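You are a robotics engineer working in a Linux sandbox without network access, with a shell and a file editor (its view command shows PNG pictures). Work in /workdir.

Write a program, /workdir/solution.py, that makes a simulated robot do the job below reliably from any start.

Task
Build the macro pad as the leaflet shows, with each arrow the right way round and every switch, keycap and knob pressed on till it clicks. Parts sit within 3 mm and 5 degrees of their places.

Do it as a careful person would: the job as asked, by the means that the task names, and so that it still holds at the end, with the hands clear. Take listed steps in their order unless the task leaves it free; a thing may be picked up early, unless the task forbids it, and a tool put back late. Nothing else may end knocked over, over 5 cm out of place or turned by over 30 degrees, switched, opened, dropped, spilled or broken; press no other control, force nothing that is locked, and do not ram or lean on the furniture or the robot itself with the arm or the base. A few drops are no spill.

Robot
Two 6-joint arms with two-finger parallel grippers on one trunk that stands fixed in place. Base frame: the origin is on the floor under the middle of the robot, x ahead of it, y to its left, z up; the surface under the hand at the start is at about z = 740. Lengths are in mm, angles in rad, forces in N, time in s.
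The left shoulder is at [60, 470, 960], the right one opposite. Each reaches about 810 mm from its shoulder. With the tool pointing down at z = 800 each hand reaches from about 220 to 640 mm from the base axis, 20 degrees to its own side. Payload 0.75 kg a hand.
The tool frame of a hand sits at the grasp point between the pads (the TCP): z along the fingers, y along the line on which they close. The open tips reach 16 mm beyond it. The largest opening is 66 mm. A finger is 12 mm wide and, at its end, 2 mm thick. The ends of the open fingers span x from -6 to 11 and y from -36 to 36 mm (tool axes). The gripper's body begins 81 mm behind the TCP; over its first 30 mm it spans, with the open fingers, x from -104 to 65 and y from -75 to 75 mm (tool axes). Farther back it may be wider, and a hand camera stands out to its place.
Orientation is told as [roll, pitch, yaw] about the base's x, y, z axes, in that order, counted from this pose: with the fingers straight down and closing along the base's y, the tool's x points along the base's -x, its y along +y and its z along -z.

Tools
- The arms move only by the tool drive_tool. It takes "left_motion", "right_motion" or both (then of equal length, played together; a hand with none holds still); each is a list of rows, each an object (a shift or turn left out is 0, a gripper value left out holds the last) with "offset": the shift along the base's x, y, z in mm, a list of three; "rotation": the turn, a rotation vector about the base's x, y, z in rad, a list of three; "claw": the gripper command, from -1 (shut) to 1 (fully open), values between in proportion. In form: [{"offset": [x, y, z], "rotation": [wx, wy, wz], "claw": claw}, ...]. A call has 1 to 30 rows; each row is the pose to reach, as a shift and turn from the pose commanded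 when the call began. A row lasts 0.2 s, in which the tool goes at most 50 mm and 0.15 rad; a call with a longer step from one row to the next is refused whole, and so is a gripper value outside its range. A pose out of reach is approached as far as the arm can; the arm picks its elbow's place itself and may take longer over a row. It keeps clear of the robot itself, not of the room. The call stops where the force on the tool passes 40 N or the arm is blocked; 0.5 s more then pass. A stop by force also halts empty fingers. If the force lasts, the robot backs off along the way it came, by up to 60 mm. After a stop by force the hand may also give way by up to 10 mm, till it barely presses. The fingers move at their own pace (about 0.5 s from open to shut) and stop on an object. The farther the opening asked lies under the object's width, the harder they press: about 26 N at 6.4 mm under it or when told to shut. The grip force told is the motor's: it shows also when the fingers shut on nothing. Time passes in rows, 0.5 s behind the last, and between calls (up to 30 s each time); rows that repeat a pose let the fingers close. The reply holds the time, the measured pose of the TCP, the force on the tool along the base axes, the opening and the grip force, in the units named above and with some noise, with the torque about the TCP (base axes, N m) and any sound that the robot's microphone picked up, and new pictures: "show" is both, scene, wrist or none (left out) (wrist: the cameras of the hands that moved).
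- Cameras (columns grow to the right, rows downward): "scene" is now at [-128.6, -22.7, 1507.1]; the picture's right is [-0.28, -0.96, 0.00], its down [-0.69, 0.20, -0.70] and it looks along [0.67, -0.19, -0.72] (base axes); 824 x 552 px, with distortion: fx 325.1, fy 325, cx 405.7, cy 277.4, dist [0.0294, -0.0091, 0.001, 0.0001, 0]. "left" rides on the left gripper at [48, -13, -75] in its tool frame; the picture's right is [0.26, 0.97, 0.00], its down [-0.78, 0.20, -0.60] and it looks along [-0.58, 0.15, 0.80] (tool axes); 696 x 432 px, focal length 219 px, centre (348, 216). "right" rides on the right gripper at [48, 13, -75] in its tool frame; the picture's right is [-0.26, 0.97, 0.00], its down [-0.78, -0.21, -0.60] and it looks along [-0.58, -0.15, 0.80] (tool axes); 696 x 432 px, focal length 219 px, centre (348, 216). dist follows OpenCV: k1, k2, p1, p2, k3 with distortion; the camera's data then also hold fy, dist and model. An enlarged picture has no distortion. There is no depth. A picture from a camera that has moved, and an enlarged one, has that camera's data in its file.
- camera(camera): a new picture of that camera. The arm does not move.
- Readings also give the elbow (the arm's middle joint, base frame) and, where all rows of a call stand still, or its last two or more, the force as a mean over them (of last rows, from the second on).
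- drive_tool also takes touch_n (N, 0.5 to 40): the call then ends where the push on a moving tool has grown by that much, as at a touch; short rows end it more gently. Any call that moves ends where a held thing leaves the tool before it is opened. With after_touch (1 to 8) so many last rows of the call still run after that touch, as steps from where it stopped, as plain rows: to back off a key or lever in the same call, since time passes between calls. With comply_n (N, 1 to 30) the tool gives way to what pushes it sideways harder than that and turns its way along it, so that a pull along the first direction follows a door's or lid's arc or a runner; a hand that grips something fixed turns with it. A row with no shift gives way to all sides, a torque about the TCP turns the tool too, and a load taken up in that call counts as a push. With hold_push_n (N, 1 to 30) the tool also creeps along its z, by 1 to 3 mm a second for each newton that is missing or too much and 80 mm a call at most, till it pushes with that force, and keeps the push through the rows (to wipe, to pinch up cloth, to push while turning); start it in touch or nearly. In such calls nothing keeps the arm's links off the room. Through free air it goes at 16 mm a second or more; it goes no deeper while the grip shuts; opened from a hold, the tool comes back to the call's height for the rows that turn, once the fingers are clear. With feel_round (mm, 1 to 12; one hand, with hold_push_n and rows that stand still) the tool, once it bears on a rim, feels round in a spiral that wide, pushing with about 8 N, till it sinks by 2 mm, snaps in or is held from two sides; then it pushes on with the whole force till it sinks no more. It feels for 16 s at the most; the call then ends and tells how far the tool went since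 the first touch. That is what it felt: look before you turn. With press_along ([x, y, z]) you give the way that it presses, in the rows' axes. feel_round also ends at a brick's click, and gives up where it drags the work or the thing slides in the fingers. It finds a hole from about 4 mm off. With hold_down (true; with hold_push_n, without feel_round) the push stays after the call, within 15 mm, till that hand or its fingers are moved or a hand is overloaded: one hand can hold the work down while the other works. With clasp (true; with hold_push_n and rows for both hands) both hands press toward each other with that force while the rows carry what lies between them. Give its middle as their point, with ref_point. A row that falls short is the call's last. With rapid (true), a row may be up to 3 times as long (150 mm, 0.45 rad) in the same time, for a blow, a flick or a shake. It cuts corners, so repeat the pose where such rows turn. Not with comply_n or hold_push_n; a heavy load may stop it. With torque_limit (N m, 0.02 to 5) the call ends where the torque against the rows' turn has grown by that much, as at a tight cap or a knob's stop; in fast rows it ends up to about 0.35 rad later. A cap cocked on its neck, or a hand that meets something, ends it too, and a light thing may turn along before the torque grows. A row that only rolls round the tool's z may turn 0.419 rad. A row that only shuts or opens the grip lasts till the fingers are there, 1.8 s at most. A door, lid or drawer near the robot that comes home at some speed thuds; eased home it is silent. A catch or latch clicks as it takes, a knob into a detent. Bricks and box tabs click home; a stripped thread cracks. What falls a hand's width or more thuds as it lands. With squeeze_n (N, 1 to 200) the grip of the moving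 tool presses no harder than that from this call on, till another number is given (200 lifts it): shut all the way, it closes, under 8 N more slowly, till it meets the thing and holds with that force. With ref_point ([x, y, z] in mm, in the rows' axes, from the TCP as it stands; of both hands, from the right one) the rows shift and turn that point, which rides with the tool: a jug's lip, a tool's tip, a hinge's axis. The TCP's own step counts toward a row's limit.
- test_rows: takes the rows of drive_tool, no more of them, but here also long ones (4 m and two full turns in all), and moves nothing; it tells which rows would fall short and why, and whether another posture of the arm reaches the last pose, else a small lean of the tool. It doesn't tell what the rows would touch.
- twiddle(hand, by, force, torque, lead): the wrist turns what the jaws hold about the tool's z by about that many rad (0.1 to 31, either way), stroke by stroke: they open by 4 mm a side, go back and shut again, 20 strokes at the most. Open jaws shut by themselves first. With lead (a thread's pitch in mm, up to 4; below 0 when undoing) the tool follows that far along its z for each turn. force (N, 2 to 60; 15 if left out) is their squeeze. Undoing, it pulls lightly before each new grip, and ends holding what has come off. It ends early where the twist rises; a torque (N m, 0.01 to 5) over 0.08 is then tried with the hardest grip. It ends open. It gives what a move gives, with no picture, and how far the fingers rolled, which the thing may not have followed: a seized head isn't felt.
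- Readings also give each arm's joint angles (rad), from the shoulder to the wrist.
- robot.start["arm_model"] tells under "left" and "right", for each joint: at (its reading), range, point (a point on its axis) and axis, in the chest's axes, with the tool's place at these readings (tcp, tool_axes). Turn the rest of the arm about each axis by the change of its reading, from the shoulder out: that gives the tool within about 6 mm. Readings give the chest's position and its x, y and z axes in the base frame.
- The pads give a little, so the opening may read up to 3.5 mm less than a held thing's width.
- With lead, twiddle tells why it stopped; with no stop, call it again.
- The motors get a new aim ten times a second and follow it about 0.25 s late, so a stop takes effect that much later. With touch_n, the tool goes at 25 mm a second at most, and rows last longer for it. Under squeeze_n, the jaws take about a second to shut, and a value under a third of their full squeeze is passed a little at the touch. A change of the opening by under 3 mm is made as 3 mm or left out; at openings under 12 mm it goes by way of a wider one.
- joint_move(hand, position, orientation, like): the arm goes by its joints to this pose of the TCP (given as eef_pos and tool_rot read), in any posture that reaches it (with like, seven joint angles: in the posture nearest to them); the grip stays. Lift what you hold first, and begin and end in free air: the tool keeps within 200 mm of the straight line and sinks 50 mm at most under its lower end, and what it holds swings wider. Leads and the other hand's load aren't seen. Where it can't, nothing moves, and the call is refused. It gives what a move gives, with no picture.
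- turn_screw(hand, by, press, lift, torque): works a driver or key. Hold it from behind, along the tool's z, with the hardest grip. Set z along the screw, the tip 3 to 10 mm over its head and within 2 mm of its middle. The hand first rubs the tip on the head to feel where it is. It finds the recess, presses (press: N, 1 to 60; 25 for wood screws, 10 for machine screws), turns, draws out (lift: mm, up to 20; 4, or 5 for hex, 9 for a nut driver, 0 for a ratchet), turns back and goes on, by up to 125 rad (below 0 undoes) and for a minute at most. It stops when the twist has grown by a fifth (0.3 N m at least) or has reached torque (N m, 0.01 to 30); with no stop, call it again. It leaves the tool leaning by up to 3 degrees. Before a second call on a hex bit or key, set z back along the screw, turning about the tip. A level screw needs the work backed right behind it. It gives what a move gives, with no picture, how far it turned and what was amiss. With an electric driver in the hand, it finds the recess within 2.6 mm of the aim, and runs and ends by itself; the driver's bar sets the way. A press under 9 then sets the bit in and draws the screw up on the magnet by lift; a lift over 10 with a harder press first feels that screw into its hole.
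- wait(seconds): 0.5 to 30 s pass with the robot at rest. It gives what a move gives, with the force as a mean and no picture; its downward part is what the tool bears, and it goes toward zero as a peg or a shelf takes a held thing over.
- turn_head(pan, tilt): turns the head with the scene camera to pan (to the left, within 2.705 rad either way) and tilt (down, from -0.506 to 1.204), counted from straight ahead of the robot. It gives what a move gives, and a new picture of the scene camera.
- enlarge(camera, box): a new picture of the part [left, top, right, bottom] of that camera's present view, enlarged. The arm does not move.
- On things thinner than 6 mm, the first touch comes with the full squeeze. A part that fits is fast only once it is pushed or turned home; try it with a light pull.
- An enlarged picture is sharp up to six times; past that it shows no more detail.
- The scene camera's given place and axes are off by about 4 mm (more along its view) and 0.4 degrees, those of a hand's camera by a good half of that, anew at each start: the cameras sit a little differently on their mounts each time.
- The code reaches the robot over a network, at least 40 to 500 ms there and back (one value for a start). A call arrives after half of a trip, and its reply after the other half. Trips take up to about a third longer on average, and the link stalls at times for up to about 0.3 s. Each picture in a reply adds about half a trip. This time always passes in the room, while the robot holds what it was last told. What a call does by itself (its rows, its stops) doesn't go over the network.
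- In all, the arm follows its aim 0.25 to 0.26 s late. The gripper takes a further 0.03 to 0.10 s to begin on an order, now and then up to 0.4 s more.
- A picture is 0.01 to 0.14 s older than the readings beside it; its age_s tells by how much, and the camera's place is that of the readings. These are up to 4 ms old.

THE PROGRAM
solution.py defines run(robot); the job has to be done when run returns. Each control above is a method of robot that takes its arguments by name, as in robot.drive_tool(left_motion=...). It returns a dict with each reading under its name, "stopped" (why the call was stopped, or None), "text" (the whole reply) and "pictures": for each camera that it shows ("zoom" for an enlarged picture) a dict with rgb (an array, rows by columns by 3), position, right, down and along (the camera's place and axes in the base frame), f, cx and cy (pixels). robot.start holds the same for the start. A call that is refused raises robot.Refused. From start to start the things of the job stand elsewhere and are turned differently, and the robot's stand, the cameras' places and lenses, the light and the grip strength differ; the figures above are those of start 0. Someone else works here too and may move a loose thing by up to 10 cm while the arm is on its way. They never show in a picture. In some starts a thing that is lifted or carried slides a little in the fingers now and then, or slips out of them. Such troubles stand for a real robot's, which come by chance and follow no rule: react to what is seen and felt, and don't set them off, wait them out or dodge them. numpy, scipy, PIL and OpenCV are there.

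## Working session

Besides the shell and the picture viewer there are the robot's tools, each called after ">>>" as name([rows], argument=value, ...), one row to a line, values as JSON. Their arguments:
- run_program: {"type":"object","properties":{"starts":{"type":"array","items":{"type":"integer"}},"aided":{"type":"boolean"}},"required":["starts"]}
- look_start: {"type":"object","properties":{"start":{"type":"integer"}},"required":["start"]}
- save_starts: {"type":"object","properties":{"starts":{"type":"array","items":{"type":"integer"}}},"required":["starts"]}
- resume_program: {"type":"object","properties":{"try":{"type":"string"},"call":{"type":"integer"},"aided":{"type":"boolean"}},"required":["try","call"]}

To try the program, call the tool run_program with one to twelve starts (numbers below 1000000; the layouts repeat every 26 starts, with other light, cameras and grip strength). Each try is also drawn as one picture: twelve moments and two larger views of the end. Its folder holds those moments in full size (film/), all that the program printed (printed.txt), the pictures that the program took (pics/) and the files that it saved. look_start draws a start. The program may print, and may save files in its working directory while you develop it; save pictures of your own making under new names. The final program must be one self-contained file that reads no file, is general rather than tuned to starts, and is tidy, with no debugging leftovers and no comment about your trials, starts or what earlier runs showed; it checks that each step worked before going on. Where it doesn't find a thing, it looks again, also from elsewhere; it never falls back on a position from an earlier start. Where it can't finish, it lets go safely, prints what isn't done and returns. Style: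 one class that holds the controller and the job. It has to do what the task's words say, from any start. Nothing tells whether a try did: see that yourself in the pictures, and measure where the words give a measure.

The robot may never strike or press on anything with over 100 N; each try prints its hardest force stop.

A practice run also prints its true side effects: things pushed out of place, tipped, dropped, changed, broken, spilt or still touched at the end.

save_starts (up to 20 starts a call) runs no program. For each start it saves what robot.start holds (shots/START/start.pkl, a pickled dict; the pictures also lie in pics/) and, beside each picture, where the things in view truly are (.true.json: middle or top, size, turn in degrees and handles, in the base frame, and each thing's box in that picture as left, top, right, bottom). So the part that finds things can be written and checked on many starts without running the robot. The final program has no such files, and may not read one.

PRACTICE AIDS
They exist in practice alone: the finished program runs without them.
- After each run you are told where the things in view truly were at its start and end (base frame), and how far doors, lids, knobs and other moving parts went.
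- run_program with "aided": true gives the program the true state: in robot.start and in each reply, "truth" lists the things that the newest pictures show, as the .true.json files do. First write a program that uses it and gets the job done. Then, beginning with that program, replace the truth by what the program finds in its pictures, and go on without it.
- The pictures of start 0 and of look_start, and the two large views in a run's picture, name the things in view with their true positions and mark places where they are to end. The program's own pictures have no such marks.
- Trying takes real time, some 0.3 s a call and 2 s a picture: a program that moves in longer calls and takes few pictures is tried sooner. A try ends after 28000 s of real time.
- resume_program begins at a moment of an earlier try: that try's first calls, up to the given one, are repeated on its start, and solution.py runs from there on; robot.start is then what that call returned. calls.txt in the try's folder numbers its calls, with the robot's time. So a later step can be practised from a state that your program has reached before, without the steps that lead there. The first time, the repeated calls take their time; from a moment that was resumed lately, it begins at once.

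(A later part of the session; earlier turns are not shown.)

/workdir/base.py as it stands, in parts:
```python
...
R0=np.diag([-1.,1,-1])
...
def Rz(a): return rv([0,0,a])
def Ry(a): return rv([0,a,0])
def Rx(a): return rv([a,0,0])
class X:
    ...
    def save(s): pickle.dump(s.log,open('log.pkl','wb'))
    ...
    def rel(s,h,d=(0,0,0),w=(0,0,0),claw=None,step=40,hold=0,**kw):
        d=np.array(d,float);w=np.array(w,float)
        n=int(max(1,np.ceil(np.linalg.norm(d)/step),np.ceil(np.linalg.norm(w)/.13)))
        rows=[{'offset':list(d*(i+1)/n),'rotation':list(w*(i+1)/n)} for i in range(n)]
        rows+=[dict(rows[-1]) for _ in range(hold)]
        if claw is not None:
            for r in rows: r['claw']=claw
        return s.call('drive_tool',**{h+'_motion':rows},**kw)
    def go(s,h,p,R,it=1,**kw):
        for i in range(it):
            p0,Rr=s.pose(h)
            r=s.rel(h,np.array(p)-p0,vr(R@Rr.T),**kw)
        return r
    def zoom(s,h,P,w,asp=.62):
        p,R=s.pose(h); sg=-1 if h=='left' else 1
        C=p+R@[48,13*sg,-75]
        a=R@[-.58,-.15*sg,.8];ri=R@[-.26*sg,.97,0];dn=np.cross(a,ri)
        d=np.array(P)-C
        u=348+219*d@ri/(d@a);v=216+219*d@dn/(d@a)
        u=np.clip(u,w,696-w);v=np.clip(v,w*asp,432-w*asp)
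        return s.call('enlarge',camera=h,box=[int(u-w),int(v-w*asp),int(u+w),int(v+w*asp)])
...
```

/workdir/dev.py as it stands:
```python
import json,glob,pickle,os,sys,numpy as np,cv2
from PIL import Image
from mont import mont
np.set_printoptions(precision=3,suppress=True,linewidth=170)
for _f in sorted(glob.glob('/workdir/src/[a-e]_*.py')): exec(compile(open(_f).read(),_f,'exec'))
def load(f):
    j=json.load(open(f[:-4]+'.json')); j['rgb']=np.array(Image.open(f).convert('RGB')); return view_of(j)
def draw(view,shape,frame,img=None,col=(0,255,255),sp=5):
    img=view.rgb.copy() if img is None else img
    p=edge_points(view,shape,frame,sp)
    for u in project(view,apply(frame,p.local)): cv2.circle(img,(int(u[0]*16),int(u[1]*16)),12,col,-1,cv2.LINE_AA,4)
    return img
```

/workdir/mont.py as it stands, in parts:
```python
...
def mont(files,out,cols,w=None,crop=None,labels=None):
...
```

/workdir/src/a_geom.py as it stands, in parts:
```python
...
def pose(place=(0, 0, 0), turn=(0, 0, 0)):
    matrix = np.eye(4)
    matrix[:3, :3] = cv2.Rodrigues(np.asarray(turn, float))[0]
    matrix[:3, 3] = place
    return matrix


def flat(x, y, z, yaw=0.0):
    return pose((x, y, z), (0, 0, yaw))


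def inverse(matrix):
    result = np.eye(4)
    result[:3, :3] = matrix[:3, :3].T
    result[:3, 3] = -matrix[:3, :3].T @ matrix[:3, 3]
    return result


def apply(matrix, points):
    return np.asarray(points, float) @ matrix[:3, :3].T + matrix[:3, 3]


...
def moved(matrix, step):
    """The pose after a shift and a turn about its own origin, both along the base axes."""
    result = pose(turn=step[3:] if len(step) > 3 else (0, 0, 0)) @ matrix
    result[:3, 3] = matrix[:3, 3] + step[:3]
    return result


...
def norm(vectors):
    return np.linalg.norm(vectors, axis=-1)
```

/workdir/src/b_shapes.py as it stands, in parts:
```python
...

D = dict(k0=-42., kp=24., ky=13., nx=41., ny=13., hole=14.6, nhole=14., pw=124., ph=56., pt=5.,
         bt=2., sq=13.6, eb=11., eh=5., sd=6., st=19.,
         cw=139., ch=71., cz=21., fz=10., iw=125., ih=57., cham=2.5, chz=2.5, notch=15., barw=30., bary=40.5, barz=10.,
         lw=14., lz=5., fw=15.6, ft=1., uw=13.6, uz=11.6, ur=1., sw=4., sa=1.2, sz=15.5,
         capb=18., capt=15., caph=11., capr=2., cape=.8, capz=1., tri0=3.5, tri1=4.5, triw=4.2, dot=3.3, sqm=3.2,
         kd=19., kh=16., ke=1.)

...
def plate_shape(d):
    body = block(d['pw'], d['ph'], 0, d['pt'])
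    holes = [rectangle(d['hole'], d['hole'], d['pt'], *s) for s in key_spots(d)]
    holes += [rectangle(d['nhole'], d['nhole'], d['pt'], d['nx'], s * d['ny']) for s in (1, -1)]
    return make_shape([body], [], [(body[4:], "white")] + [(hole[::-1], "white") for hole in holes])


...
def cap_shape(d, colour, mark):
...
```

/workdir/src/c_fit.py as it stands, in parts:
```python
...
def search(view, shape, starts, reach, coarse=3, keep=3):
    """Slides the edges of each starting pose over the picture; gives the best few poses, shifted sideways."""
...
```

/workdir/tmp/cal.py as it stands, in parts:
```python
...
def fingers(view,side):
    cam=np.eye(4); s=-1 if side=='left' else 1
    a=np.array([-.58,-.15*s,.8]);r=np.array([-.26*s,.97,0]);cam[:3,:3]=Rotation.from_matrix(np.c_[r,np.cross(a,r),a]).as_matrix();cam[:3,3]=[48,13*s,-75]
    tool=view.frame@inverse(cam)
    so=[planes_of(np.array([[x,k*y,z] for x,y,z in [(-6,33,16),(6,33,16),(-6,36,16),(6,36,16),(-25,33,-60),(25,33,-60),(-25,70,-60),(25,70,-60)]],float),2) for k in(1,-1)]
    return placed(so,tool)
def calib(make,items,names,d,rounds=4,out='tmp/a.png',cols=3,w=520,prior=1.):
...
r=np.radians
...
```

View /workdir/tmp/a.png

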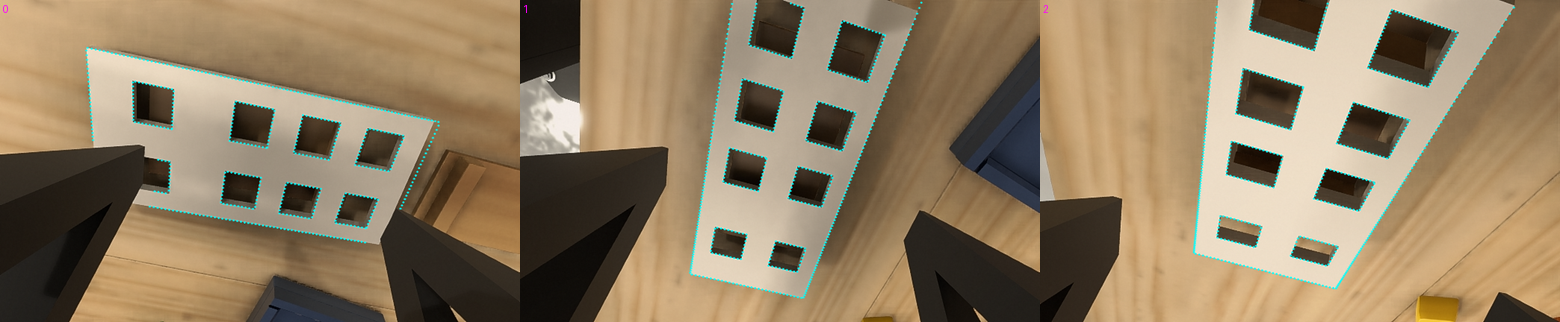

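```bash
cd /workdir; sed -i 's/k0=-42., kp=24., ky=13., nx=41., ny=13., hole=14.6, nhole=14./k0=-46., kp=25., ky=13.5, nx=40., ny=13.5, hole=14.6, nhole=14./; s/sq=13.6, eb=11./sq=14., eb=12./' src/b_shapes.py
cat > tmp/cal2.py <<'E'
from cal import *
d=dict(D)
T=flat(328,60,754,r(-87))
d=calib(plate_shape,[(A+'021',T,'left'),(A+'026',T,'left'),(B+'016',T,'left')],['k0','kp','ky','nx','ny','hole','nhole','ph'],d,6)
T=flat(470,109,740,r(170))@pose((0,2.5,0))
d=calib(case_shape,[(A+'007',T,'left'),(A+'012',T,'left'),(A+'017',T,'left'),(B+'006',T,'left'),(B+'007',T,'left'),(B+'012',T,'left'),(B+'013',T,'left'),(B+'008',T,'left')],['ch','cz','fz','iw','ih','cham','chz','notch','barw','bary','barz'],d,6,out='tmp/a.png')
T=flat(438,283,740,r(-110))
d=calib(switch_shape,[(A+'040',T,'left'),(A+'045',T,'left'),(A+'049',T,'left'),(B+'024',T,'left')],['lw','lz','ft','uw','uz','ur','sw','sa','sz'],d,6,out='tmp/b.png',cols=4,w=400)
T=flat(366,-108,740,r(160))
d=calib(lambda d:cap_shape(d,'purple',0.),[(B+'034',T,'right'),(B+'037',T,'right'),(B+'041',T,'right')],['capt','caph','capr','cape','capz','tri0','tri1','triw'],d,6,out='tmp/c.png',cols=4,w=400)
T=flat(567,296,740,0)
d=calib(knob_shape,[(A+'054',T,'left'),(B+'028',T,'left')],['kh','ke'],d,6,out='tmp/d.png',cols=4,w=400)
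mont(['/workdir/tmp/b.png','/workdir/tmp/c.png','/workdir/tmp/d.png'],'/workdir/tmp/b.png',1)
E
cd tmp; python3 cal2.py
```

```text
{'k0': -45.97, 'kp': 24.98, 'ky': 13.52, 'nx': 39.95, 'ny': 13.5, 'hole': 14.52, 'nhole': 14.06, 'ph': 56.07}
008_start7/pics/021 [ 0.6 -2.4  3.1] [-0.4 -0.1  0.1] 0.84 613 [0.072 0.059 0.153 0.254 0.273 0.097]
008_start7/pics/026 [ 1.6 -2.1  2.9] [-0.4 -0.2  0.1] 0.86 647 [0.047 0.07  0.175 0.187 0.438 0.065]
009_start7/pics/016 [ 2.3 -0.1  2.4] [-0.2 -0.1  0.2] 0.83 733 [0.038 0.138 0.116 0.077 0.146 0.054]
{'ch': 70.7, 'cz': 19.61, 'fz': 10.79, 'iw': 124.87, 'ih': 56.66, 'cham': 2.09, 'chz': 2.03, 'notch': 14.97, 'barw': 29.66, 'bary': 39.82, 'barz': 10.79}
008_start7/pics/007 [ 0.9 -1.1  4.1] [-0.8  0.1 -0.5] 0.65 878 [0.057 0.065 0.105 0.155 0.194 0.071]
008_start7/pics/012 [ 0.  -1.   4.5] [-0.2  0.1 -0.4] 0.74 778 [0.148 0.06  0.152 0.281 0.153 0.057]
008_start7/pics/017 [ 0.1 -1.9  3.8] [ 0.3 -0.2 -0.3] 0.76 871 [0.052 0.053 0.099 0.154 0.204 0.064]
009_start7/pics/006 [1.7 0.4 3.5] [-0.3 -0.1 -0.3] 0.69 1209 [0.044 0.09  0.066 0.075 0.079 0.082]
009_start7/pics/007 [1.7 0.6 3.7] [-0.3 -0.  -0.4] 0.71 910 [0.047 0.137 0.119 0.053 0.076 0.054]
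009_start7/pics/012 [-1.9 -1.7  4.1] [-0.4  0.2 -0.5] 0.74 836 [0.121 0.055 0.116 0.194 0.089 0.057]
009_start7/pics/013 [-2.2 -1.7  4.4] [-0.4  0.1 -0.6] 0.68 701 [0.11  0.026 0.078 0.121 0.139 0.037]
009_start7/pics/008 [ 1.3 -1.   2.4] [-0.7  0.  -0.3] 0.54 663 [0.092 0.322 0.259 0.117 0.105 0.082]
{'lw': 14.13, 'lz': 4.9, 'ft': 1.73, 'uw': 13.46, 'uz': 11.39, 'ur': 0.98, 'sw': 3.92, 'sa': 1.13, 'sz': 15.3}
008_start7/pics/040 [ 1.5 -0.9  1.3] [-0.3 -1.2 -0.1] 0.73 370 [0.053 0.103 0.289 0.388 0.369 0.242]
008_start7/pics/045 [ 1.6 -0.6  1.3] [-0.   0.3  0.1] 0.68 409 [0.08  0.073 0.307 0.32  0.323 0.236]
008_start7/pics/049 [ 2.2 -0.8  1.3] [-1.2 -0.1 -0.1] 0.74 367 [0.11  0.053 0.287 0.372 0.393 0.248]
009_start7/pics/024 [ 2.6 -0.3 -0.2] [-0.9 -1.8 -0. ] 0.59 181 [1.367 0.528 0.745 0.856 1.227 0.924]
{'capt': 16.0, 'caph': 11.54, 'capr': 2.52, 'cape': 0.96, 'capz': 2.33, 'tri0': 3.99, 'tri1': 4.09, 'triw': 4.39}
009_start7/pics/034 [ 1.8 -5.1 -6.1] [-3.1  0.   0.7] 0.7 252 [0.074 0.096 0.333 0.41  0.398 0.336]
009_start7/pics/037 [ 3.7 -5.2 -6.4] [-2.9  0.4  0.6] 0.69 244 [0.134 0.055 0.355 0.388 0.557 0.37 ]
009_start7/pics/041 [-2.  15.3 -1.6] [ 0.3 -0.2  1. ] 0.6 200 [0.269 0.658 0.347 0.762 0.636 0.899]
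{'kh': 15.41, 'ke': 0.64}
008_start7/pics/054 [ 0.8 -0.7  1.9] [-0.   1.6  3.7] 0.54 333 [0.099 0.058 0.231 0.296 0.24  1.999]
009_start7/pics/028 [-3.7  1.   2.8] [0.  0.5 1.8] 0.65 292 [0.246 0.085 0.125 0.371 0.234 3.415]
```

View /workdir/tmp/a.png

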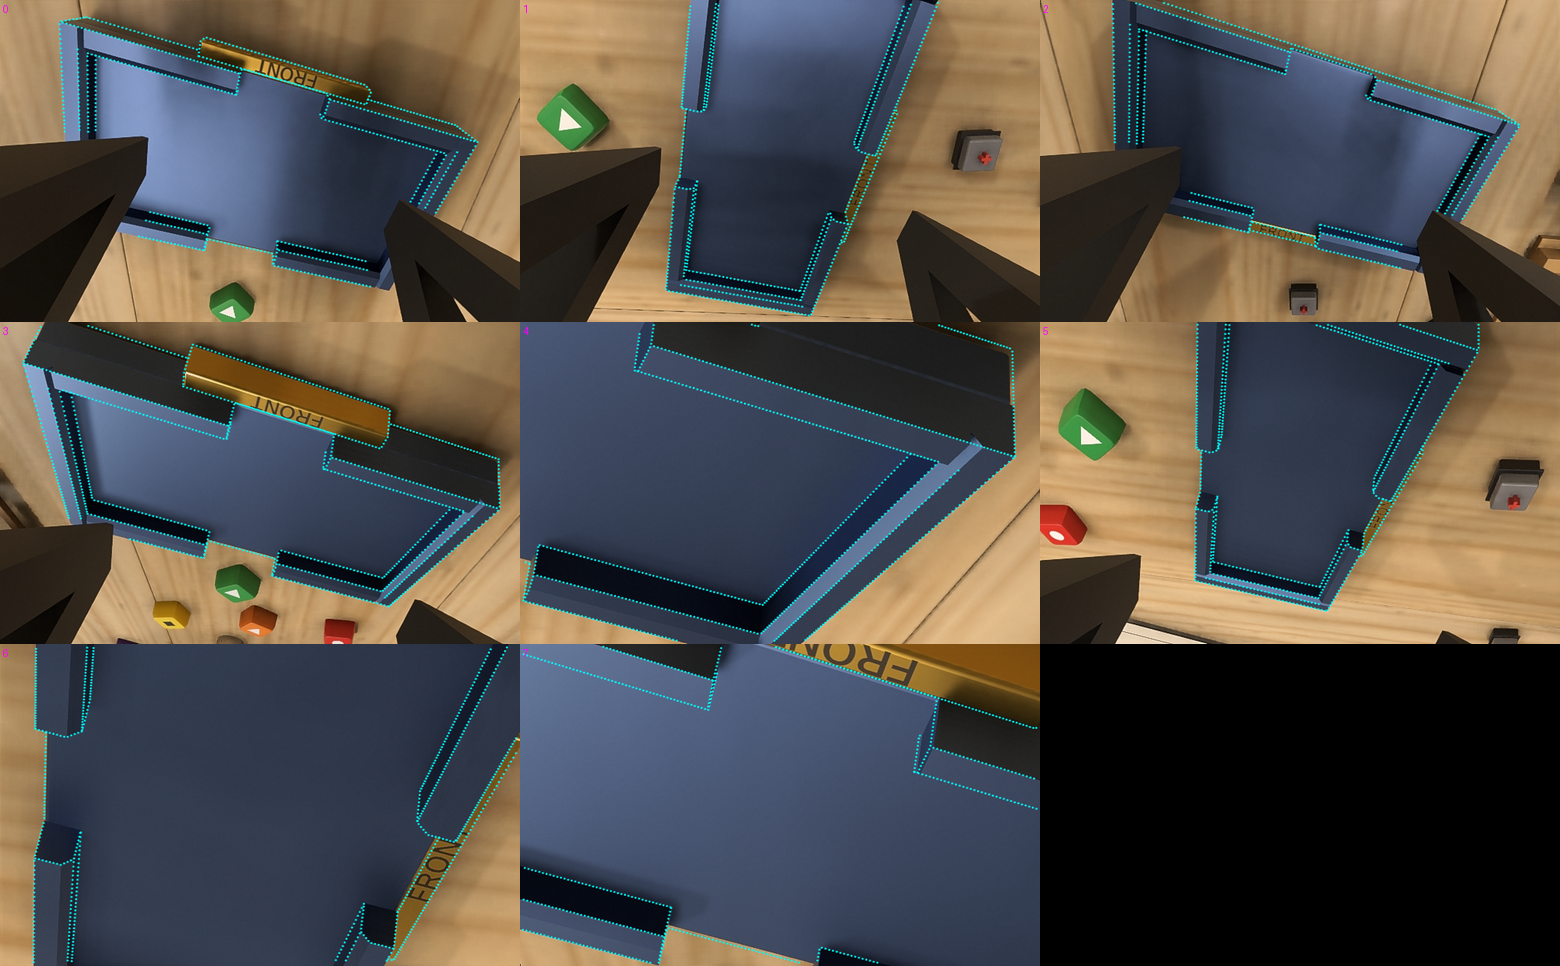

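View /workdir/tmp/b.png

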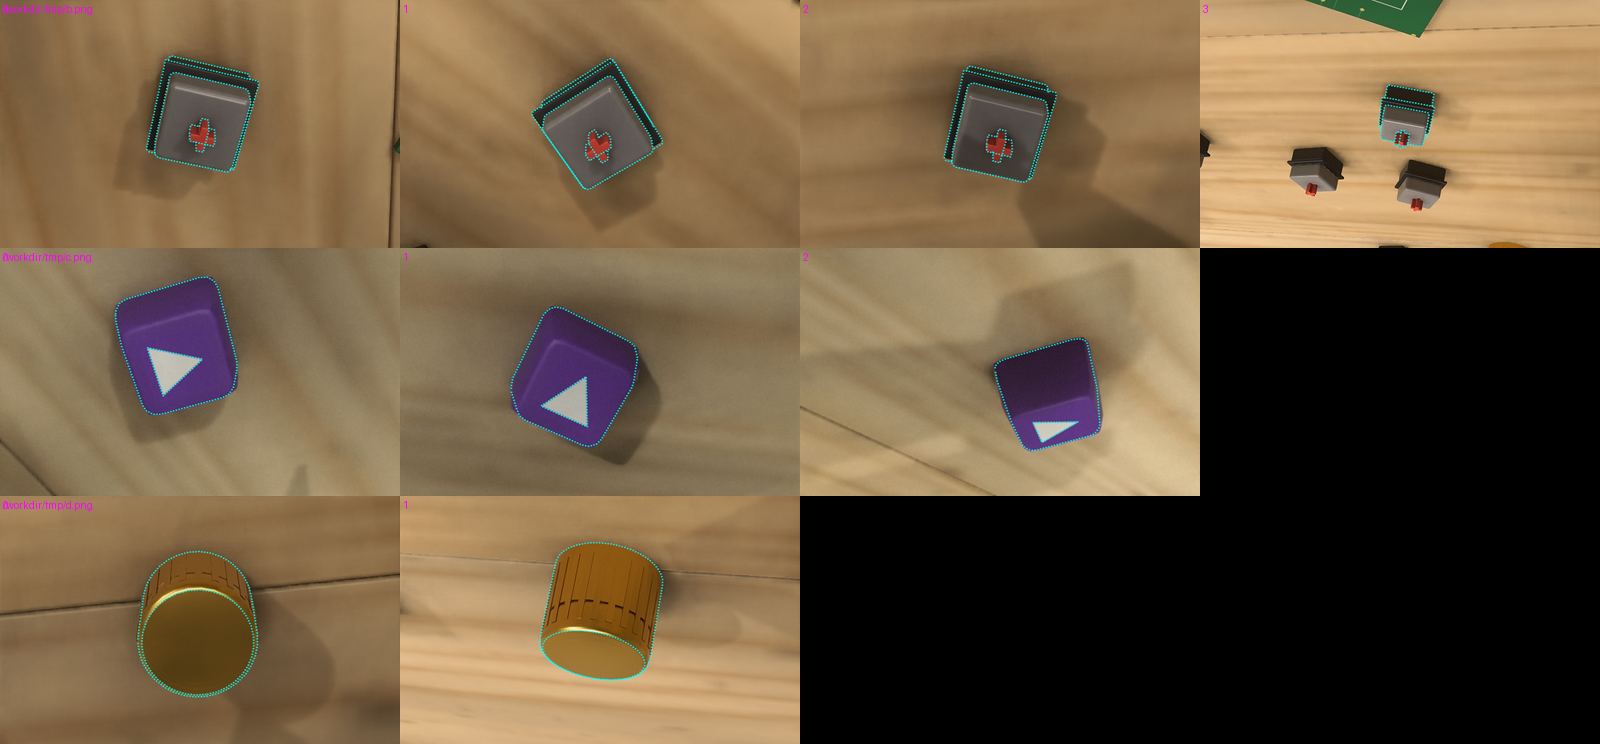

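```bash
cd /workdir
python3 - <<'E'
import re
s=open('src/b_shapes.py').read()
s=s.replace("hole=14.6","hole=14.5").replace("st=19.","st=18.6").replace("cw=139., ch=71., cz=21., fz=10., iw=125., ih=57., cham=2.5, chz=2.5, notch=15., barw=30., bary=40.5, barz=10.","cw=138.6, ch=70.6, cz=20.6, fz=11.9, iw=124.6, ih=56.6, cham=2., chz=2., notch=15., barw=29.7, bary=39.8, barz=11.9")
s=s.replace("uw=13.6, uz=11.6","uw=13.5, uz=11.5").replace("sz=15.5","sz=15.4").replace("capt=15., caph=11., capr=2., cape=.8, capz=1., tri0=3.5, tri1=4.5, triw=4.2","capt=15.8, caph=11.2, capr=2.4, cape=.9, capz=2., tri0=4., tri1=4., triw=4.4").replace("kh=16., ke=1.","kh=15.6, ke=.7")
open('src/b_shapes.py','w').write(s)
E
cat > e3.py <<'E'
def run(robot):
    x=X(robot)
    T=[t for t in robot.start['truth'] if t['name']=='switch plate'][0]
    P=np.array(T['centre'])+[0,0,3]
    for h,o,sg in (('left','right',1),('right','left',-1)):
        x.go(o,[280,-sg*400,1000],R0)
        x.go(h,[330,sg*60,900],R0)
        az=np.arctan2(P[1]-sg*470,P[0]-60)
        def view(yaw,d,tilt=0,roll=0,w=150):
            R=Rz(az)@Ry(tilt)@Rx(roll)@Rz(yaw)@R0
            p=P+Rz(az)@d
            x.go(h,p,R)
            x.zoom(h,P,w)
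        view(0,[-10,0,70]);view(1.5,[0,-10,70]);view(2.7,[10,-10,70]);view(1.5,[0,-10,70]);view(0,[-10,0,70]);view(-1.5,[0,10,70]);view(-2.7,[10,10,70])
        view(0,[-100,0,70]);view(0,[-190,0,110],w=110)
        view(0,[-40,0,70],tilt=-.3);view(0,[-70,0,70],tilt=-.6);view(0,[-40,0,70],tilt=-.3)
        view(0,[-40,-30,70],roll=.3);view(0,[-40,30,70],roll=-.3)
        view(0,[-30,0,50])
        for ax in range(3):
            for st in [1,1,1,1,1,1,-1,-1,-1,-1,-1,-1,-1,-1,-1,1,1,1]:
                d=np.zeros(3);d[ax]=st
                x.rel(h,Rz(az)@d)
                if len(x.log)%3==0: x.zoom(h,P,150)
        x.rel(h,[0,0,100])
    x.save()
E
cat base.py e3.py > solution.py
```

```text
(no output)
```

>>> run_program(starts=[23,12], aided=true)

```text
start 23: the program ran to its end; ended at 186 s after 227 calls; force stops 0; side effects: none; picture: runs/010_start23/film.png
truly, at the start (base frame, mm): macro pad case middle [491.0, 7.0, 750.0], turned 156.0 degrees; keypad circuit board middle [447.0, -155.0, 749.0], turned 117.0 degrees; switch plate middle [316.0, -57.0, 756.0], turned -94.0 degrees; key switch middle [397.0, 175.0, 748.0], turned -63.0 degrees; red keycap middle [529.0, -95.0, 746.0], turned -104.0 degrees; key switch middle [422.0, 121.0, 748.0], turned -62.0 degrees; orange keycap middle [473.0, -109.0, 746.0], turned 34.0 degrees; key switch middle [562.0, 172.0, 748.0], turned -69.0 degrees; yellow keycap middle [599.0, -191.0, 746.0], turned 62.0 degrees; key switch middle [593.0, 121.0, 748.0], turned -62.0 degrees; green keycap middle [346.0, -146.0, 746.0], turned -1.0 degrees; key switch middle [420.0, 220.0, 748.0], turned -60.0 degrees; blue keycap middle [390.0, -99.0, 746.0], turned -121.0 degrees; key switch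 middle [541.0, 122.0, 748.0], turned -112.0 degrees; purple keycap middle [392.0, -180.0, 746.0], turned 50.0 degrees; gold knob middle [635.0, 110.0, 748.0], turned 78.0 degrees
truly, at the end (base frame, mm): macro pad case middle [491.0, 7.0, 750.0], turned 156.0 degrees; keypad circuit board middle [447.0, -155.0, 749.0], turned 117.0 degrees; switch plate middle [316.0, -57.0, 756.0], turned -94.0 degrees; key switch middle [397.0, 175.0, 748.0], turned -63.0 degrees; key switch middle [422.0, 121.0, 748.0], turned -62.0 degrees; orange keycap middle [473.0, -109.0, 746.0], turned 34.0 degrees; key switch middle [562.0, 172.0, 748.0], turned -69.0 degrees; yellow keycap middle [599.0, -191.0, 746.0], turned 62.0 degrees; key switch middle [593.0, 121.0, 748.0], turned -62.0 degrees; green keycap middle [346.0, -146.0, 746.0], turned -1.0 degrees; key switch middle [420.0, 220.0, 748.0], turned -60.0 degrees; blue keycap middle [390.0, -99.0, 746.0], turned -121.0 degrees; key switch middle [541.0, 122.0, 748.0], turned -112.0 degrees; purple keycap middle [392.0, -180.0, 746.0], turned 50.0 degrees; gold knob middle [635.0, 110.0, 748.0], turned 78.0 degrees; plate rest middle [316.0, -57.0, 747.0], turned -94.0 degrees

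start 12: the program ran to its end; ended at 175 s after 227 calls; force stops 0; side effects: none; picture: runs/010_start12/film.png
truly, at the start (base frame, mm): macro pad case middle [535.0, 1.0, 750.0], turned -170.0 degrees; keypad circuit board middle [414.0, 39.0, 749.0], turned 91.0 degrees; switch plate middle [306.0, -40.0, 756.0], turned -93.0 degrees; key switch middle [349.0, 262.0, 748.0], turned -74.0 degrees; red keycap middle [538.0, -97.0, 746.0], turned -98.0 degrees; key switch middle [451.0, 95.0, 748.0], turned -93.0 degrees; orange keycap middle [424.0, -92.0, 746.0], turned 130.0 degrees; key switch middle [451.0, 136.0, 748.0], turned -69.0 degrees; yellow keycap middle [609.0, -119.0, 746.0], turned 37.0 degrees; key switch middle [610.0, 171.0, 748.0], turned -56.0 degrees; green keycap middle [466.0, -92.0, 746.0], turned 124.0 degrees; key switch middle [446.0, 265.0, 748.0], turned -116.0 degrees; blue keycap middle [369.0, -81.0, 746.0], turned -116.0 degrees; key switch middle [487.0, 130.0, 748.0], turned -122.0 degrees; purple keycap middle [387.0, -118.0, 746.0], turned 88.0 degrees; gold knob middle [624.0, 241.0, 748.0], turned -22.0 degrees
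truly, at the end (base frame, mm): macro pad case middle [535.0, 1.0, 750.0], turned -170.0 degrees; keypad circuit board middle [414.0, 39.0, 749.0], turned 91.0 degrees; switch plate middle [306.0, -40.0, 756.0], turned -93.0 degrees; key switch middle [349.0, 262.0, 748.0], turned -74.0 degrees; red keycap middle [538.0, -97.0, 746.0], turned -98.0 degrees; key switch middle [451.0, 95.0, 748.0], turned -93.0 degrees; orange keycap middle [424.0, -92.0, 746.0], turned 130.0 degrees; key switch middle [451.0, 136.0, 748.0], turned -69.0 degrees; key switch middle [610.0, 171.0, 748.0], turned -56.0 degrees; green keycap middle [466.0, -92.0, 746.0], turned 124.0 degrees; key switch middle [446.0, 265.0, 748.0], turned -116.0 degrees; blue keycap middle [369.0, -81.0, 746.0], turned -116.0 degrees; key switch middle [487.0, 130.0, 748.0], turned -122.0 degrees; purple keycap middle [387.0, -118.0, 746.0], turned 88.0 degrees; gold knob middle [624.0, 241.0, 748.0], turned -22.0 degrees; silver knob middle [533.0, -142.0, 748.0], turned -53.0 degrees
```

```bash
cd /workdir; ls -d runs/010*; ls runs/010_start23/pics | wc -l; tail -3 runs/010_start23/calls.txt
```

```text
runs/010_start12
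runs/010_start23
172
225 184.2 s enlarge
226 185.1 s drive_tool
227 186.4 s drive_tool
```

```bash
cd /workdir; cat > src/d_arm.py <<'E'


# ---------------------------------------------------------------- the arms' kinematics

def arm_of(model, chest):
    """The six joints of an arm in the base frame, and the tool's pose with all of them at zero."""
    used = [index for index, (low, high) in enumerate(model["range"]) if high > low]
    points, axes = apply(chest, model["point"])[used], np.array(model["axis"])[used] @ chest[:3, :3].T
    tool = np.eye(4)
    tool[:3, :3] = Rotation.from_matrix(np.array(model["tool_axes"]).T).as_matrix()
    tool[:3, 3] = model["tcp"]
    return Record(used=used, points=points, axes=axes / norm(axes)[:, None], tool=chest @ tool,
                  at=np.array(model["at"])[used], limits=np.array(model["range"])[used])


def chain(arm, angles):
    """The tool's pose at these joint angles, and its shift and turn per radian of each joint."""
    frame, points, axes = np.eye(4), [], []
    for point, axis, angle in zip(arm.points, arm.axes, angles - arm.at):
        points.append(apply(frame, point))
        axes.append(frame[:3, :3] @ axis)
        turn = pose(turn=axis * angle)
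        turn[:3, 3] = point - turn[:3, :3] @ point
        frame = frame @ turn
    tool = frame @ arm.tool
    return tool, np.c_[np.cross(axes, tool[:3, 3] - points), axes].T


def solve(arm, tool, angles, rounds=12):
    """Joint angles near the given ones that bring the tool to a pose."""
    scale = np.array([1, 1, 1, 200, 200, 200.0])
    for _ in range(rounds):
        reached, slopes = chain(arm, angles)
        slopes = slopes * scale[:, None]
        step = np.linalg.solve(slopes.T @ slopes + 4 * np.eye(6), slopes.T @ (gap(reached, tool) * scale))
        angles = angles + step / max(1.0, np.abs(step).max() / 0.4)
        if np.abs(step).max() < 1e-5:
            break
    return angles
E
cat > tmp/an3.py <<'E'
from cal import *
def rpose(d,h):
    T=np.eye(4);T[:3,:3]=Rotation.from_euler('xyz',d[h+'_tool_rot']).as_matrix();T=T@DOWNWARD;T[:3,3]=d[h+'_eef_pos'];return T
def getarm(st,h):
    ch=np.eye(4);ch[:3,:3]=np.array(st['chest axes']).T;ch[:3,3]=st['chest position'];return arm_of(st['arm_model'][h],ch)
if __name__=='__main__':
  for run in sys.argv[1:]:
    log=pickle.load(open(f'/workdir/runs/{run}/log.pkl','rb'));st=log[0][2]
    t=[t for t in st['truth'] if t['name']=='switch plate'][0];T0=flat(*t['centre'][:2],754,r(t['yaw']))
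    fs=sorted(glob.glob(f'/workdir/runs/{run}/pics/*zoom.png'));k=0;sh=plate_shape(D);out=[];last=dict(st)
    for name,kw,d in log:
        if name!='enlarge': last.update(d);continue
        h=kw['camera'];v=load(fs[k]);k+=1;v.screens=fingers(v,h);arm=getarm(st,h)
        ax=v.frame[:3,2]
        c=search(v,sh,[moved(T0,np.r_[ax*z,0,0,a]) for a in(-.06,0,.06) for z in(-10,0,10)],120,coarse=4,keep=3)
        f=max((fit([v],sh,s,[10,10,8,.07,.07,.1],(24,12,6,3,3)) for s in c),key=lambda r:r.score)
        T=rpose(last,h);q=np.array(last[h+'_joint angles'])[arm.used];qi=solve(arm,T,q)
        E=T0@inverse(f.frame); true=E@T; dq=solve(arm,true,qi)-qi
        out.append((h,T,qi,v.frame,f,true))
        g=gap(T,true);m=inverse(T)@v.frame
        if len([o for o in out if o[0]==h])<=15: print(h[0],qi.round(2),'fk',(qi-q).round(3).__abs__().max(),'err',g[:3].round(1),np.degrees(g[3:]).round(1),'dq',np.degrees(dq).round(1),round(f.score,2),m[:3,3].round(1))
    pickle.dump((out,T0,st['arm_model']),open(f'/workdir/tmp/{run}.pkl','wb'))
E
cd tmp; python3 an3.py 010_start23 010_start12
```

```text
l [ 1.11  0.99  0.74  0.02  1.41 -0.  ] fk 0.004 err [-0.9  1.5 -1.4] [-0.6  0.7  5. ] dq [-0.3 -0.9  2.1  1.  -1.5  4.4] 0.84 [ 46.4 -13.3 -76. ]
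l [ 1.14  1.07  0.58 -0.02  1.51  1.52] fk 0.005 err [-1.8 -0.3 -2. ] [-0.7  0.8  4.9] dq [-0.2 -0.6  1.5  1.  -1.2  4.7] 0.84 [ 48.2 -13.8 -75.9]
l [ 1.15  1.16  0.4  -0.02  1.59  2.72] fk 0.007 err [-1.  -1.2 -2.1] [-0.8  0.4  4.8] dq [-0.1 -1.   2.4  0.8 -1.9  4.7] 0.85 [ 48.8 -12.9 -76. ]
l [1.13 1.09 0.59 0.02 1.5  1.52] fk 0.008 err [-1.5 -0.4 -1.7] [-0.5  0.7  4.9] dq [-0.2 -0.4  1.2  1.  -1.   4.6] 0.84 [ 48.2 -13.4 -76.1]
l [ 1.1   1.04  0.65  0.04  1.51 -0.02] fk 0.002 err [-0.8  1.1 -2. ] [-0.4  0.6  4.9] dq [-0.3 -0.9  2.2  0.9 -1.6  4.4] 0.85 [ 46.8 -13.1 -76.9]
l [ 1.09  1.1   0.45  0.05  1.61 -1.54] fk 0.004 err [ 0.1  0.8 -1.7] [-0.7  0.2  4.8] dq [-0.2 -2.1  4.5  0.5 -3.1  4.4] 0.81 [ 47.  -11.8 -75.7]
l [ 1.09  1.17  0.38  0.02  1.61 -2.72] fk 0.013 err [ 0.5 -0.6 -1.7] [-0.8  0.4  4.8] dq [-0.3 -1.3  3.   0.8 -2.3  4.4] 0.84 [ 48.1 -11.6 -76. ]
l [ 1.12  0.66  1.4  -0.01  1.15 -0.01] fk 0.003 err [-0.8  1.2 -1.7] [-0.6  0.1  5.2] dq [-0.2 -0.3  1.   0.7 -1.1  4.7] 0.88 [ 47.1 -13.5 -76.2]
l [ 1.12  0.28  1.83 -0.    1.01  0.01] fk 0.002 err [-0.4  1.1 -1.5] [-0.6  0.4  5.3] dq [-0.3 -0.3  0.8  0.7 -0.9  4.6] 0.88 [ 47.9 -13.3 -75.7]
l [1.12 0.61 1.48 0.   0.75 0.01] fk 0.003 err [-0.3  1.5 -1.4] [-1.3  1.8  5.1] dq [-0.2 -0.3  0.9  0.9 -1.   4.6] 0.88 [ 46.  -13.  -75.3]
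l [ 1.12  0.49  1.85  0.04  0.21 -0.05] fk 0.005 err [ 1.2  2.4 -1.3] [-1.8  2.6  4.7] dq [-0.3 -0.1  0.8  1.1 -1.2  4.3] 0.87 [ 46.5 -13.  -75.2]
l [ 1.12  0.6   1.47 -0.01  0.74  0.01] fk 0.002 err [-0.3  1.5 -1.2] [-1.3  1.8  5. ] dq [-0.3 -0.3  0.9  0.9 -1.   4.6] 0.88 [ 46.2 -13.2 -75.9]
l [ 1.28  0.87  1.   -0.3   1.34  0.23] fk 0.002 err [-1.6  1.8 -2.6] [-1.8 -0.   4.8] dq [-0.1 -0.7  1.6  0.7 -1.4  5. ] 0.85 [ 46.5 -12.6 -76.2]
l [ 0.95  0.87  1.01  0.3   1.33 -0.22] fk 0.002 err [ 0.1  1.2 -0.8] [0.6 0.9 5. ] dq [-0.3 -0.5  1.3  0.8 -1.1  4.4] 0.88 [ 46.6 -14.4 -75.7]
l [ 1.12  0.9   0.99  0.02  1.27 -0.02] fk 0.006 err [-1.   1.2 -1.6] [-0.6  0.5  5.1] dq [-0.2 -0.6  1.5  0.8 -1.3  4.6] 0.87 [ 46.4 -12.5 -75.8]
r [ 1.01  0.59  1.49  0.01  1.07 -0.  ] fk 0.002 err [ 2.8 -4.6 -0. ] [-0.3  0.8  1.8] dq [-0.8 -0.   0.   0.6  0.6 -2.9] 0.84 [ 48.1  13.3 -74.5]
r [ 1.    0.62  1.45  0.01  1.09 -1.53] fk 0.001 err [ 2.9 -3.3  0.2] [-0.1  0.7  1.8] dq [-0.7  0.1 -0.2  0.5  0.6 -2.7] 0.77 [ 47.3  12.6 -74.3]
r [ 0.99  0.65  1.38  0.02  1.12 -2.74] fk 0.003 err [ 1.9 -2.4  0.4] [-0.3  0.8  1.9] dq [-0.5  0.3 -0.6  0.5  1.1 -2.6] 0.84 [ 47.6  12.4 -74.1]
r [ 1.    0.65  1.42 -0.02  1.1  -1.52] fk 0.001 err [ 2.9 -3.4  0.3] [-0.2  0.7  1.8] dq [-0.7  0.1 -0.2  0.5  0.7 -2.7] 0.84 [ 47.2  13.  -74.2]
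r [ 1.03  0.6   1.48 -0.04  1.1   0.04] fk 0.001 err [ 2.6 -4.8  0.2] [-0.3  1.   1.9] dq [-0.8 -0.1  0.1  0.7  0.6 -3. ] 0.84 [ 47.9  13.2 -74. ]
r [ 1.05  0.61  1.41 -0.04  1.14  1.54] fk 0.002 err [ 1.4 -3.9  0.1] [-0.7  1.1  1.8] dq [-0.6  0.2 -0.4  0.6  1.2 -2.7] 0.83 [ 48.1  12.5 -74.1]
r [ 1.05  0.65  1.38 -0.02  1.12  2.74] fk 0.001 err [ 1.3 -2.8 -0.2] [-0.7  0.8  1.9] dq [-0.4  0.4 -0.6  0.3  1.3 -2.5] 0.84 [ 47.9  12.3 -74.4]
r [ 1.01  0.38  1.88  0.01  0.93 -0.  ] fk 0.002 err [ 1.8 -4.4  0.1] [-0.1  0.6  1.7] dq [-0.7 -0.2  0.3  0.4  0.3 -2.7] 0.82 [ 47.6  13.  -74.1]
r [ 1.01  0.01  2.23  0.    0.89 -0.01] fk 0.001 err [ 1.1 -3.1 -0.7] [-0.2  0.4  1.8] dq [-0.7  0.   0.2  0.3  0.3 -2.6] 0.82 [ 49.5  12.6 -74.1]
r [ 1.01  0.34  1.96 -0.01  0.54  0.  ] fk 0.001 err [ 2.8 -5.5 -0.7] [-0.8 -0.2  1.5] dq [-0.7 -0.2  0.3  0.2  0.4 -2.5] 0.83 [ 47.4  13.5 -73.6]
r [ 1.02  0.26  2.26 -0.04  0.03  0.04] fk 0.026 err [ 3.7 -5.6 -1.3] [-1.3 -1.   1. ] dq [ -0.7  -0.1   0.3 -11.4   0.4   9.1] 0.8 [ 48.3  13.1 -74.3]
r [ 1.02  0.34  1.96  0.    0.52 -0.  ] fk 0.003 err [ 2.9 -5.4 -1.1] [-0.8 -0.3  1.5] dq [-0.7 -0.1  0.3  0.2  0.3 -2.6] 0.83 [ 47.7  13.3 -74.6]
r [ 0.82  0.54  1.62  0.33  1.07 -0.37] fk 0.002 err [ 1.7 -3.5  0.9] [0.7 0.2 1.7] dq [-0.7 -0.2  0.3  0.5  0.3 -2.7] 0.82 [ 47.7  12.7 -74.2]
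r [ 1.21  0.54  1.62 -0.33  1.06  0.37] fk 0.001 err [ 2.9 -5.6 -0.2] [-1.2  0.9  1.6] dq [-0.7 -0.2  0.4  0.4  0.5 -2.8] 0.81 [ 47.7  13.2 -74.3]
r [ 1.02  0.56  1.62 -0.01  0.96  0.01] fk 0.001 err [ 2.5 -5.  -0.2] [-0.2  0.6  1.8] dq [-0.8 -0.1  0.3  0.5  0.3 -2.9] 0.83 [ 47.7  13.5 -74.6]
l [ 1.11  0.87  0.97  0.02  1.3  -0.01] fk 0.001 err [ 1.5  2.1 -4.8] [ 1.8 -1.7 -0.5] dq [ 0.6  0.8 -0.6 -2.4  0.7  0.8] 0.84 [ 46.6 -13.2 -76.2]
l [ 1.15  0.94  0.84 -0.02  1.38  1.52] fk 0.002 err [ 2.7  1.  -4.9] [ 1.9 -1.7 -0.3] dq [ 0.5  1.6 -2.  -2.3  1.6  0.7] 0.84 [ 48.3 -13.8 -76.3]
l [ 1.15  0.98  0.76 -0.02  1.42  2.73] fk 0.004 err [ 3.1  1.7 -4.8] [ 1.8 -1.9 -0.2] dq [ 0.5  1.3 -1.5 -2.5  1.1  0.7] 0.84 [ 48.9 -12.7 -75.8]
l [1.14 0.96 0.85 0.02 1.37 1.52] fk 0.001 err [ 2.4  1.4 -5. ] [ 1.9 -1.7 -0.3] dq [ 0.5  1.4 -1.7 -2.4  1.4  0.7] 0.82 [ 48.3 -13.7 -76. ]
l [ 1.11  0.92  0.88  0.04  1.39 -0.02] fk 0.002 err [ 1.8  2.3 -4.9] [ 1.8 -1.8 -0.4] dq [ 0.6  0.8 -0.6 -2.4  0.6  0.8] 0.84 [ 47.  -13.5 -76. ]
l [ 1.09  0.91  0.84  0.04  1.41 -1.54] fk 0.002 err [ 1.7  3.1 -4.8] [ 1.6 -2.1 -0.2] dq [ 0.6  0.1  0.7 -2.6 -0.4  0.8] 0.79 [ 47.1 -12.  -75.9]
l [ 1.09  0.99  0.74  0.02  1.43 -2.73] fk 0.001 err [ 3.1  2.9 -5. ] [ 1.7 -1.8 -0.2] dq [ 0.4  0.7 -0.4 -2.4  0.3  0.6] 0.85 [ 48.1 -11.3 -76.1]
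l [ 1.12  0.6   1.5  -0.01  1.1  -0.01] fk 0.002 err [ 1.6  1.9 -4.3] [ 1.7 -1.8 -1. ] dq [ 0.7  0.7 -0.2 -2.7  0.3  1.1] 0.83 [ 46.6 -13.6 -76. ]
l [ 1.12  0.24  1.91 -0.    0.99  0.  ] fk 0.001 err [ 1.8  0.8 -4.5] [ 1.6 -1.8 -1.1] dq [ 0.9  0.8 -0.2 -2.8  0.   1.3] 0.83 [ 47.6 -13.7 -75.6]
l [ 1.13  0.55  1.59 -0.    0.7   0.  ] fk 0.003 err [-0.2  0.9 -5.1] [ 1.6 -1.7 -1. ] dq [ 0.8  0.7 -0.3 -3.2  0.3  1.6] 0.85 [ 46.  -13.1 -75.1]
l [ 1.13  0.44  1.95 -0.02  0.16  0.02] fk 0.005 err [-2.8 -1.1 -5.5] [ 1.5 -1.4 -1.4] dq [ 0.9  0.8 -0.4 -7.4  0.4  5.8] 0.84 [ 47.  -13.2 -75.4]
l [ 1.12  0.55  1.57 -0.    0.7  -0.  ] fk 0.003 err [-0.1  0.7 -5.2] [ 1.6 -1.7 -0.9] dq [ 0.8  0.7 -0.3 -3.2  0.3  1.6] 0.86 [ 46.5 -13.2 -75.9]
l [ 1.29  0.79  1.16 -0.31  1.26  0.27] fk 0.002 err [ 2.6  0.5 -2.8] [ 1.4 -2.1 -0.5] dq [ 0.6  0.9 -0.7 -2.5  0.8  0.8] 0.84 [ 46.8 -12.8 -76.4]
l [ 0.95  0.78  1.16  0.3   1.26 -0.25] fk 0.001 err [-0.   3.  -5.9] [ 2.  -1.6 -0.7] dq [ 0.7  0.5 -0.1 -2.6  0.1  1. ] 0.86 [ 46.6 -14.  -75.8]
l [ 1.12  0.82  1.14  0.02  1.2  -0.02] fk 0.003 err [ 1.6  2.2 -4.6] [ 1.7 -1.8 -0.7] dq [ 0.6  0.7 -0.4 -2.5  0.5  0.9] 0.86 [ 46.9 -13.3 -75.6]
r [ 1.04  0.61  1.43  0.01  1.09 -0.01] fk 0.002 err [ 7.7 -3.3  0.2] [-2.  -0.2  2.5] dq [-0.5  1.2 -2.2 -1.4  2.6 -2.4] 0.86 [ 47.5  13.2 -74. ]
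r [ 1.04  0.65  1.41  0.    1.1  -1.52] fk 0.002 err [ 2.9  0.7 -0. ] [-1.8 -0.5  2.5] dq [ 0.3  1.2 -2.2 -1.5  2.3 -1.5] 0.77 [ 47.3  12.4 -74.3]
r [ 1.02  0.69  1.32  0.02  1.16 -2.73] fk 0.001 err [-1.  -1.9  0.2] [-2.  -0.2  2.5] dq [ 0.5  0.7 -1.3 -1.4  2.2 -1.4] 0.86 [ 47.5  12.2 -74.3]
r [ 1.03  0.68  1.37 -0.01  1.12 -1.52] fk 0.002 err [3.1 0.8 0.2] [-1.9 -0.3  2.5] dq [ 0.3  1.3 -2.4 -1.4  2.5 -1.7] 0.84 [ 47.2  12.7 -74.3]
r [ 1.06  0.64  1.4  -0.04  1.14  0.03] fk 0.002 err [ 8.3 -3.2  0.5] [-2.  -0.2  2.5] dq [-0.5  1.2 -2.2 -1.4  2.5 -2.5] 0.87 [ 47.8  13.6 -74.2]
r [ 1.08  0.64  1.36 -0.03  1.16  1.55] fk 0.002 err [ 4.8 -7.7  0.9] [-2.2 -0.2  2.5] dq [-0.4  0.3 -0.6 -1.4  2.1 -2.4] 0.85 [ 48.3  12.7 -74.5]
r [ 1.08  0.68  1.32 -0.02  1.15  2.73] fk 0.001 err [-0.1 -5.3  0.1] [-2.2 -0.3  2.5] dq [ 0.3  0.3 -0.5 -1.4  2.  -1.6] 0.86 [ 47.7  12.  -74.6]
r [ 1.05  0.4   1.85  0.01  0.94 -0.01] fk 0.002 err [ 8.5 -3.4 -0.3] [-1.8 -0.3  2.8] dq [-0.6  1.  -1.5 -1.6  1.9 -2.4] 0.84 [ 47.7  13.  -74.2]
r [ 1.05  0.04  2.19 -0.01  0.91  0.01] fk 0.001 err [ 9.8 -3.7 -0.1] [-1.9 -0.3  2.8] dq [-1.1  1.1 -1.4 -1.5  1.7 -3. ] 0.85 [ 48.2  13.1 -74.2]
r [ 1.05  0.38  1.91  0.    0.56 -0.01] fk 0.002 err [ 6.5 -2.4 -0.9] [-2.1 -0.4  2.8] dq [-0.7  0.8 -1.6 -0.7  2.3 -3.1] 0.84 [ 47.5  13.3 -73.9]
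r [ 1.05  0.28  2.24  0.04  0.04 -0.04] fk 0.023 err [ 3.6  0.8 -1.8] [-1.9 -0.6  3.1] dq [ -0.8   0.7  -1.5   9.5   2.3 -13.5] 0.83 [ 48.5  13.1 -74.3]
r [ 1.05  0.36  1.92  0.02  0.54 -0.01] fk 0.003 err [ 5.3 -1.2 -1.1] [-1.6 -0.2  2.9] dq [-0.7  0.8 -1.5  0.2  2.  -3.9] 0.84 [ 47.4  13.2 -74.4]
r [ 0.86  0.56  1.57  0.32  1.08 -0.35] fk 0.002 err [ 5.6 -2.9 -1.8] [-1.4 -0.1  3. ] dq [-0.3  1.4 -2.3 -1.8  2.6 -1.7] 0.84 [ 47.4  12.8 -74.3]
r [ 1.24  0.57  1.57 -0.33  1.09  0.34] fk 0.002 err [ 9.7 -2.5  3.3] [-2.  -0.8  2.2] dq [-0.6  0.5 -1.3 -1.5  1.7 -2.6] 0.84 [ 47.6  13.  -74.1]
r [ 1.05  0.59  1.57 -0.01  0.98  0.02] fk 0.002 err [ 8.1 -3.   0.2] [-1.8 -0.3  2.8] dq [-0.5  1.  -1.8 -1.4  2.2 -2.6] 0.85 [ 47.8  13.6 -73.6]
```

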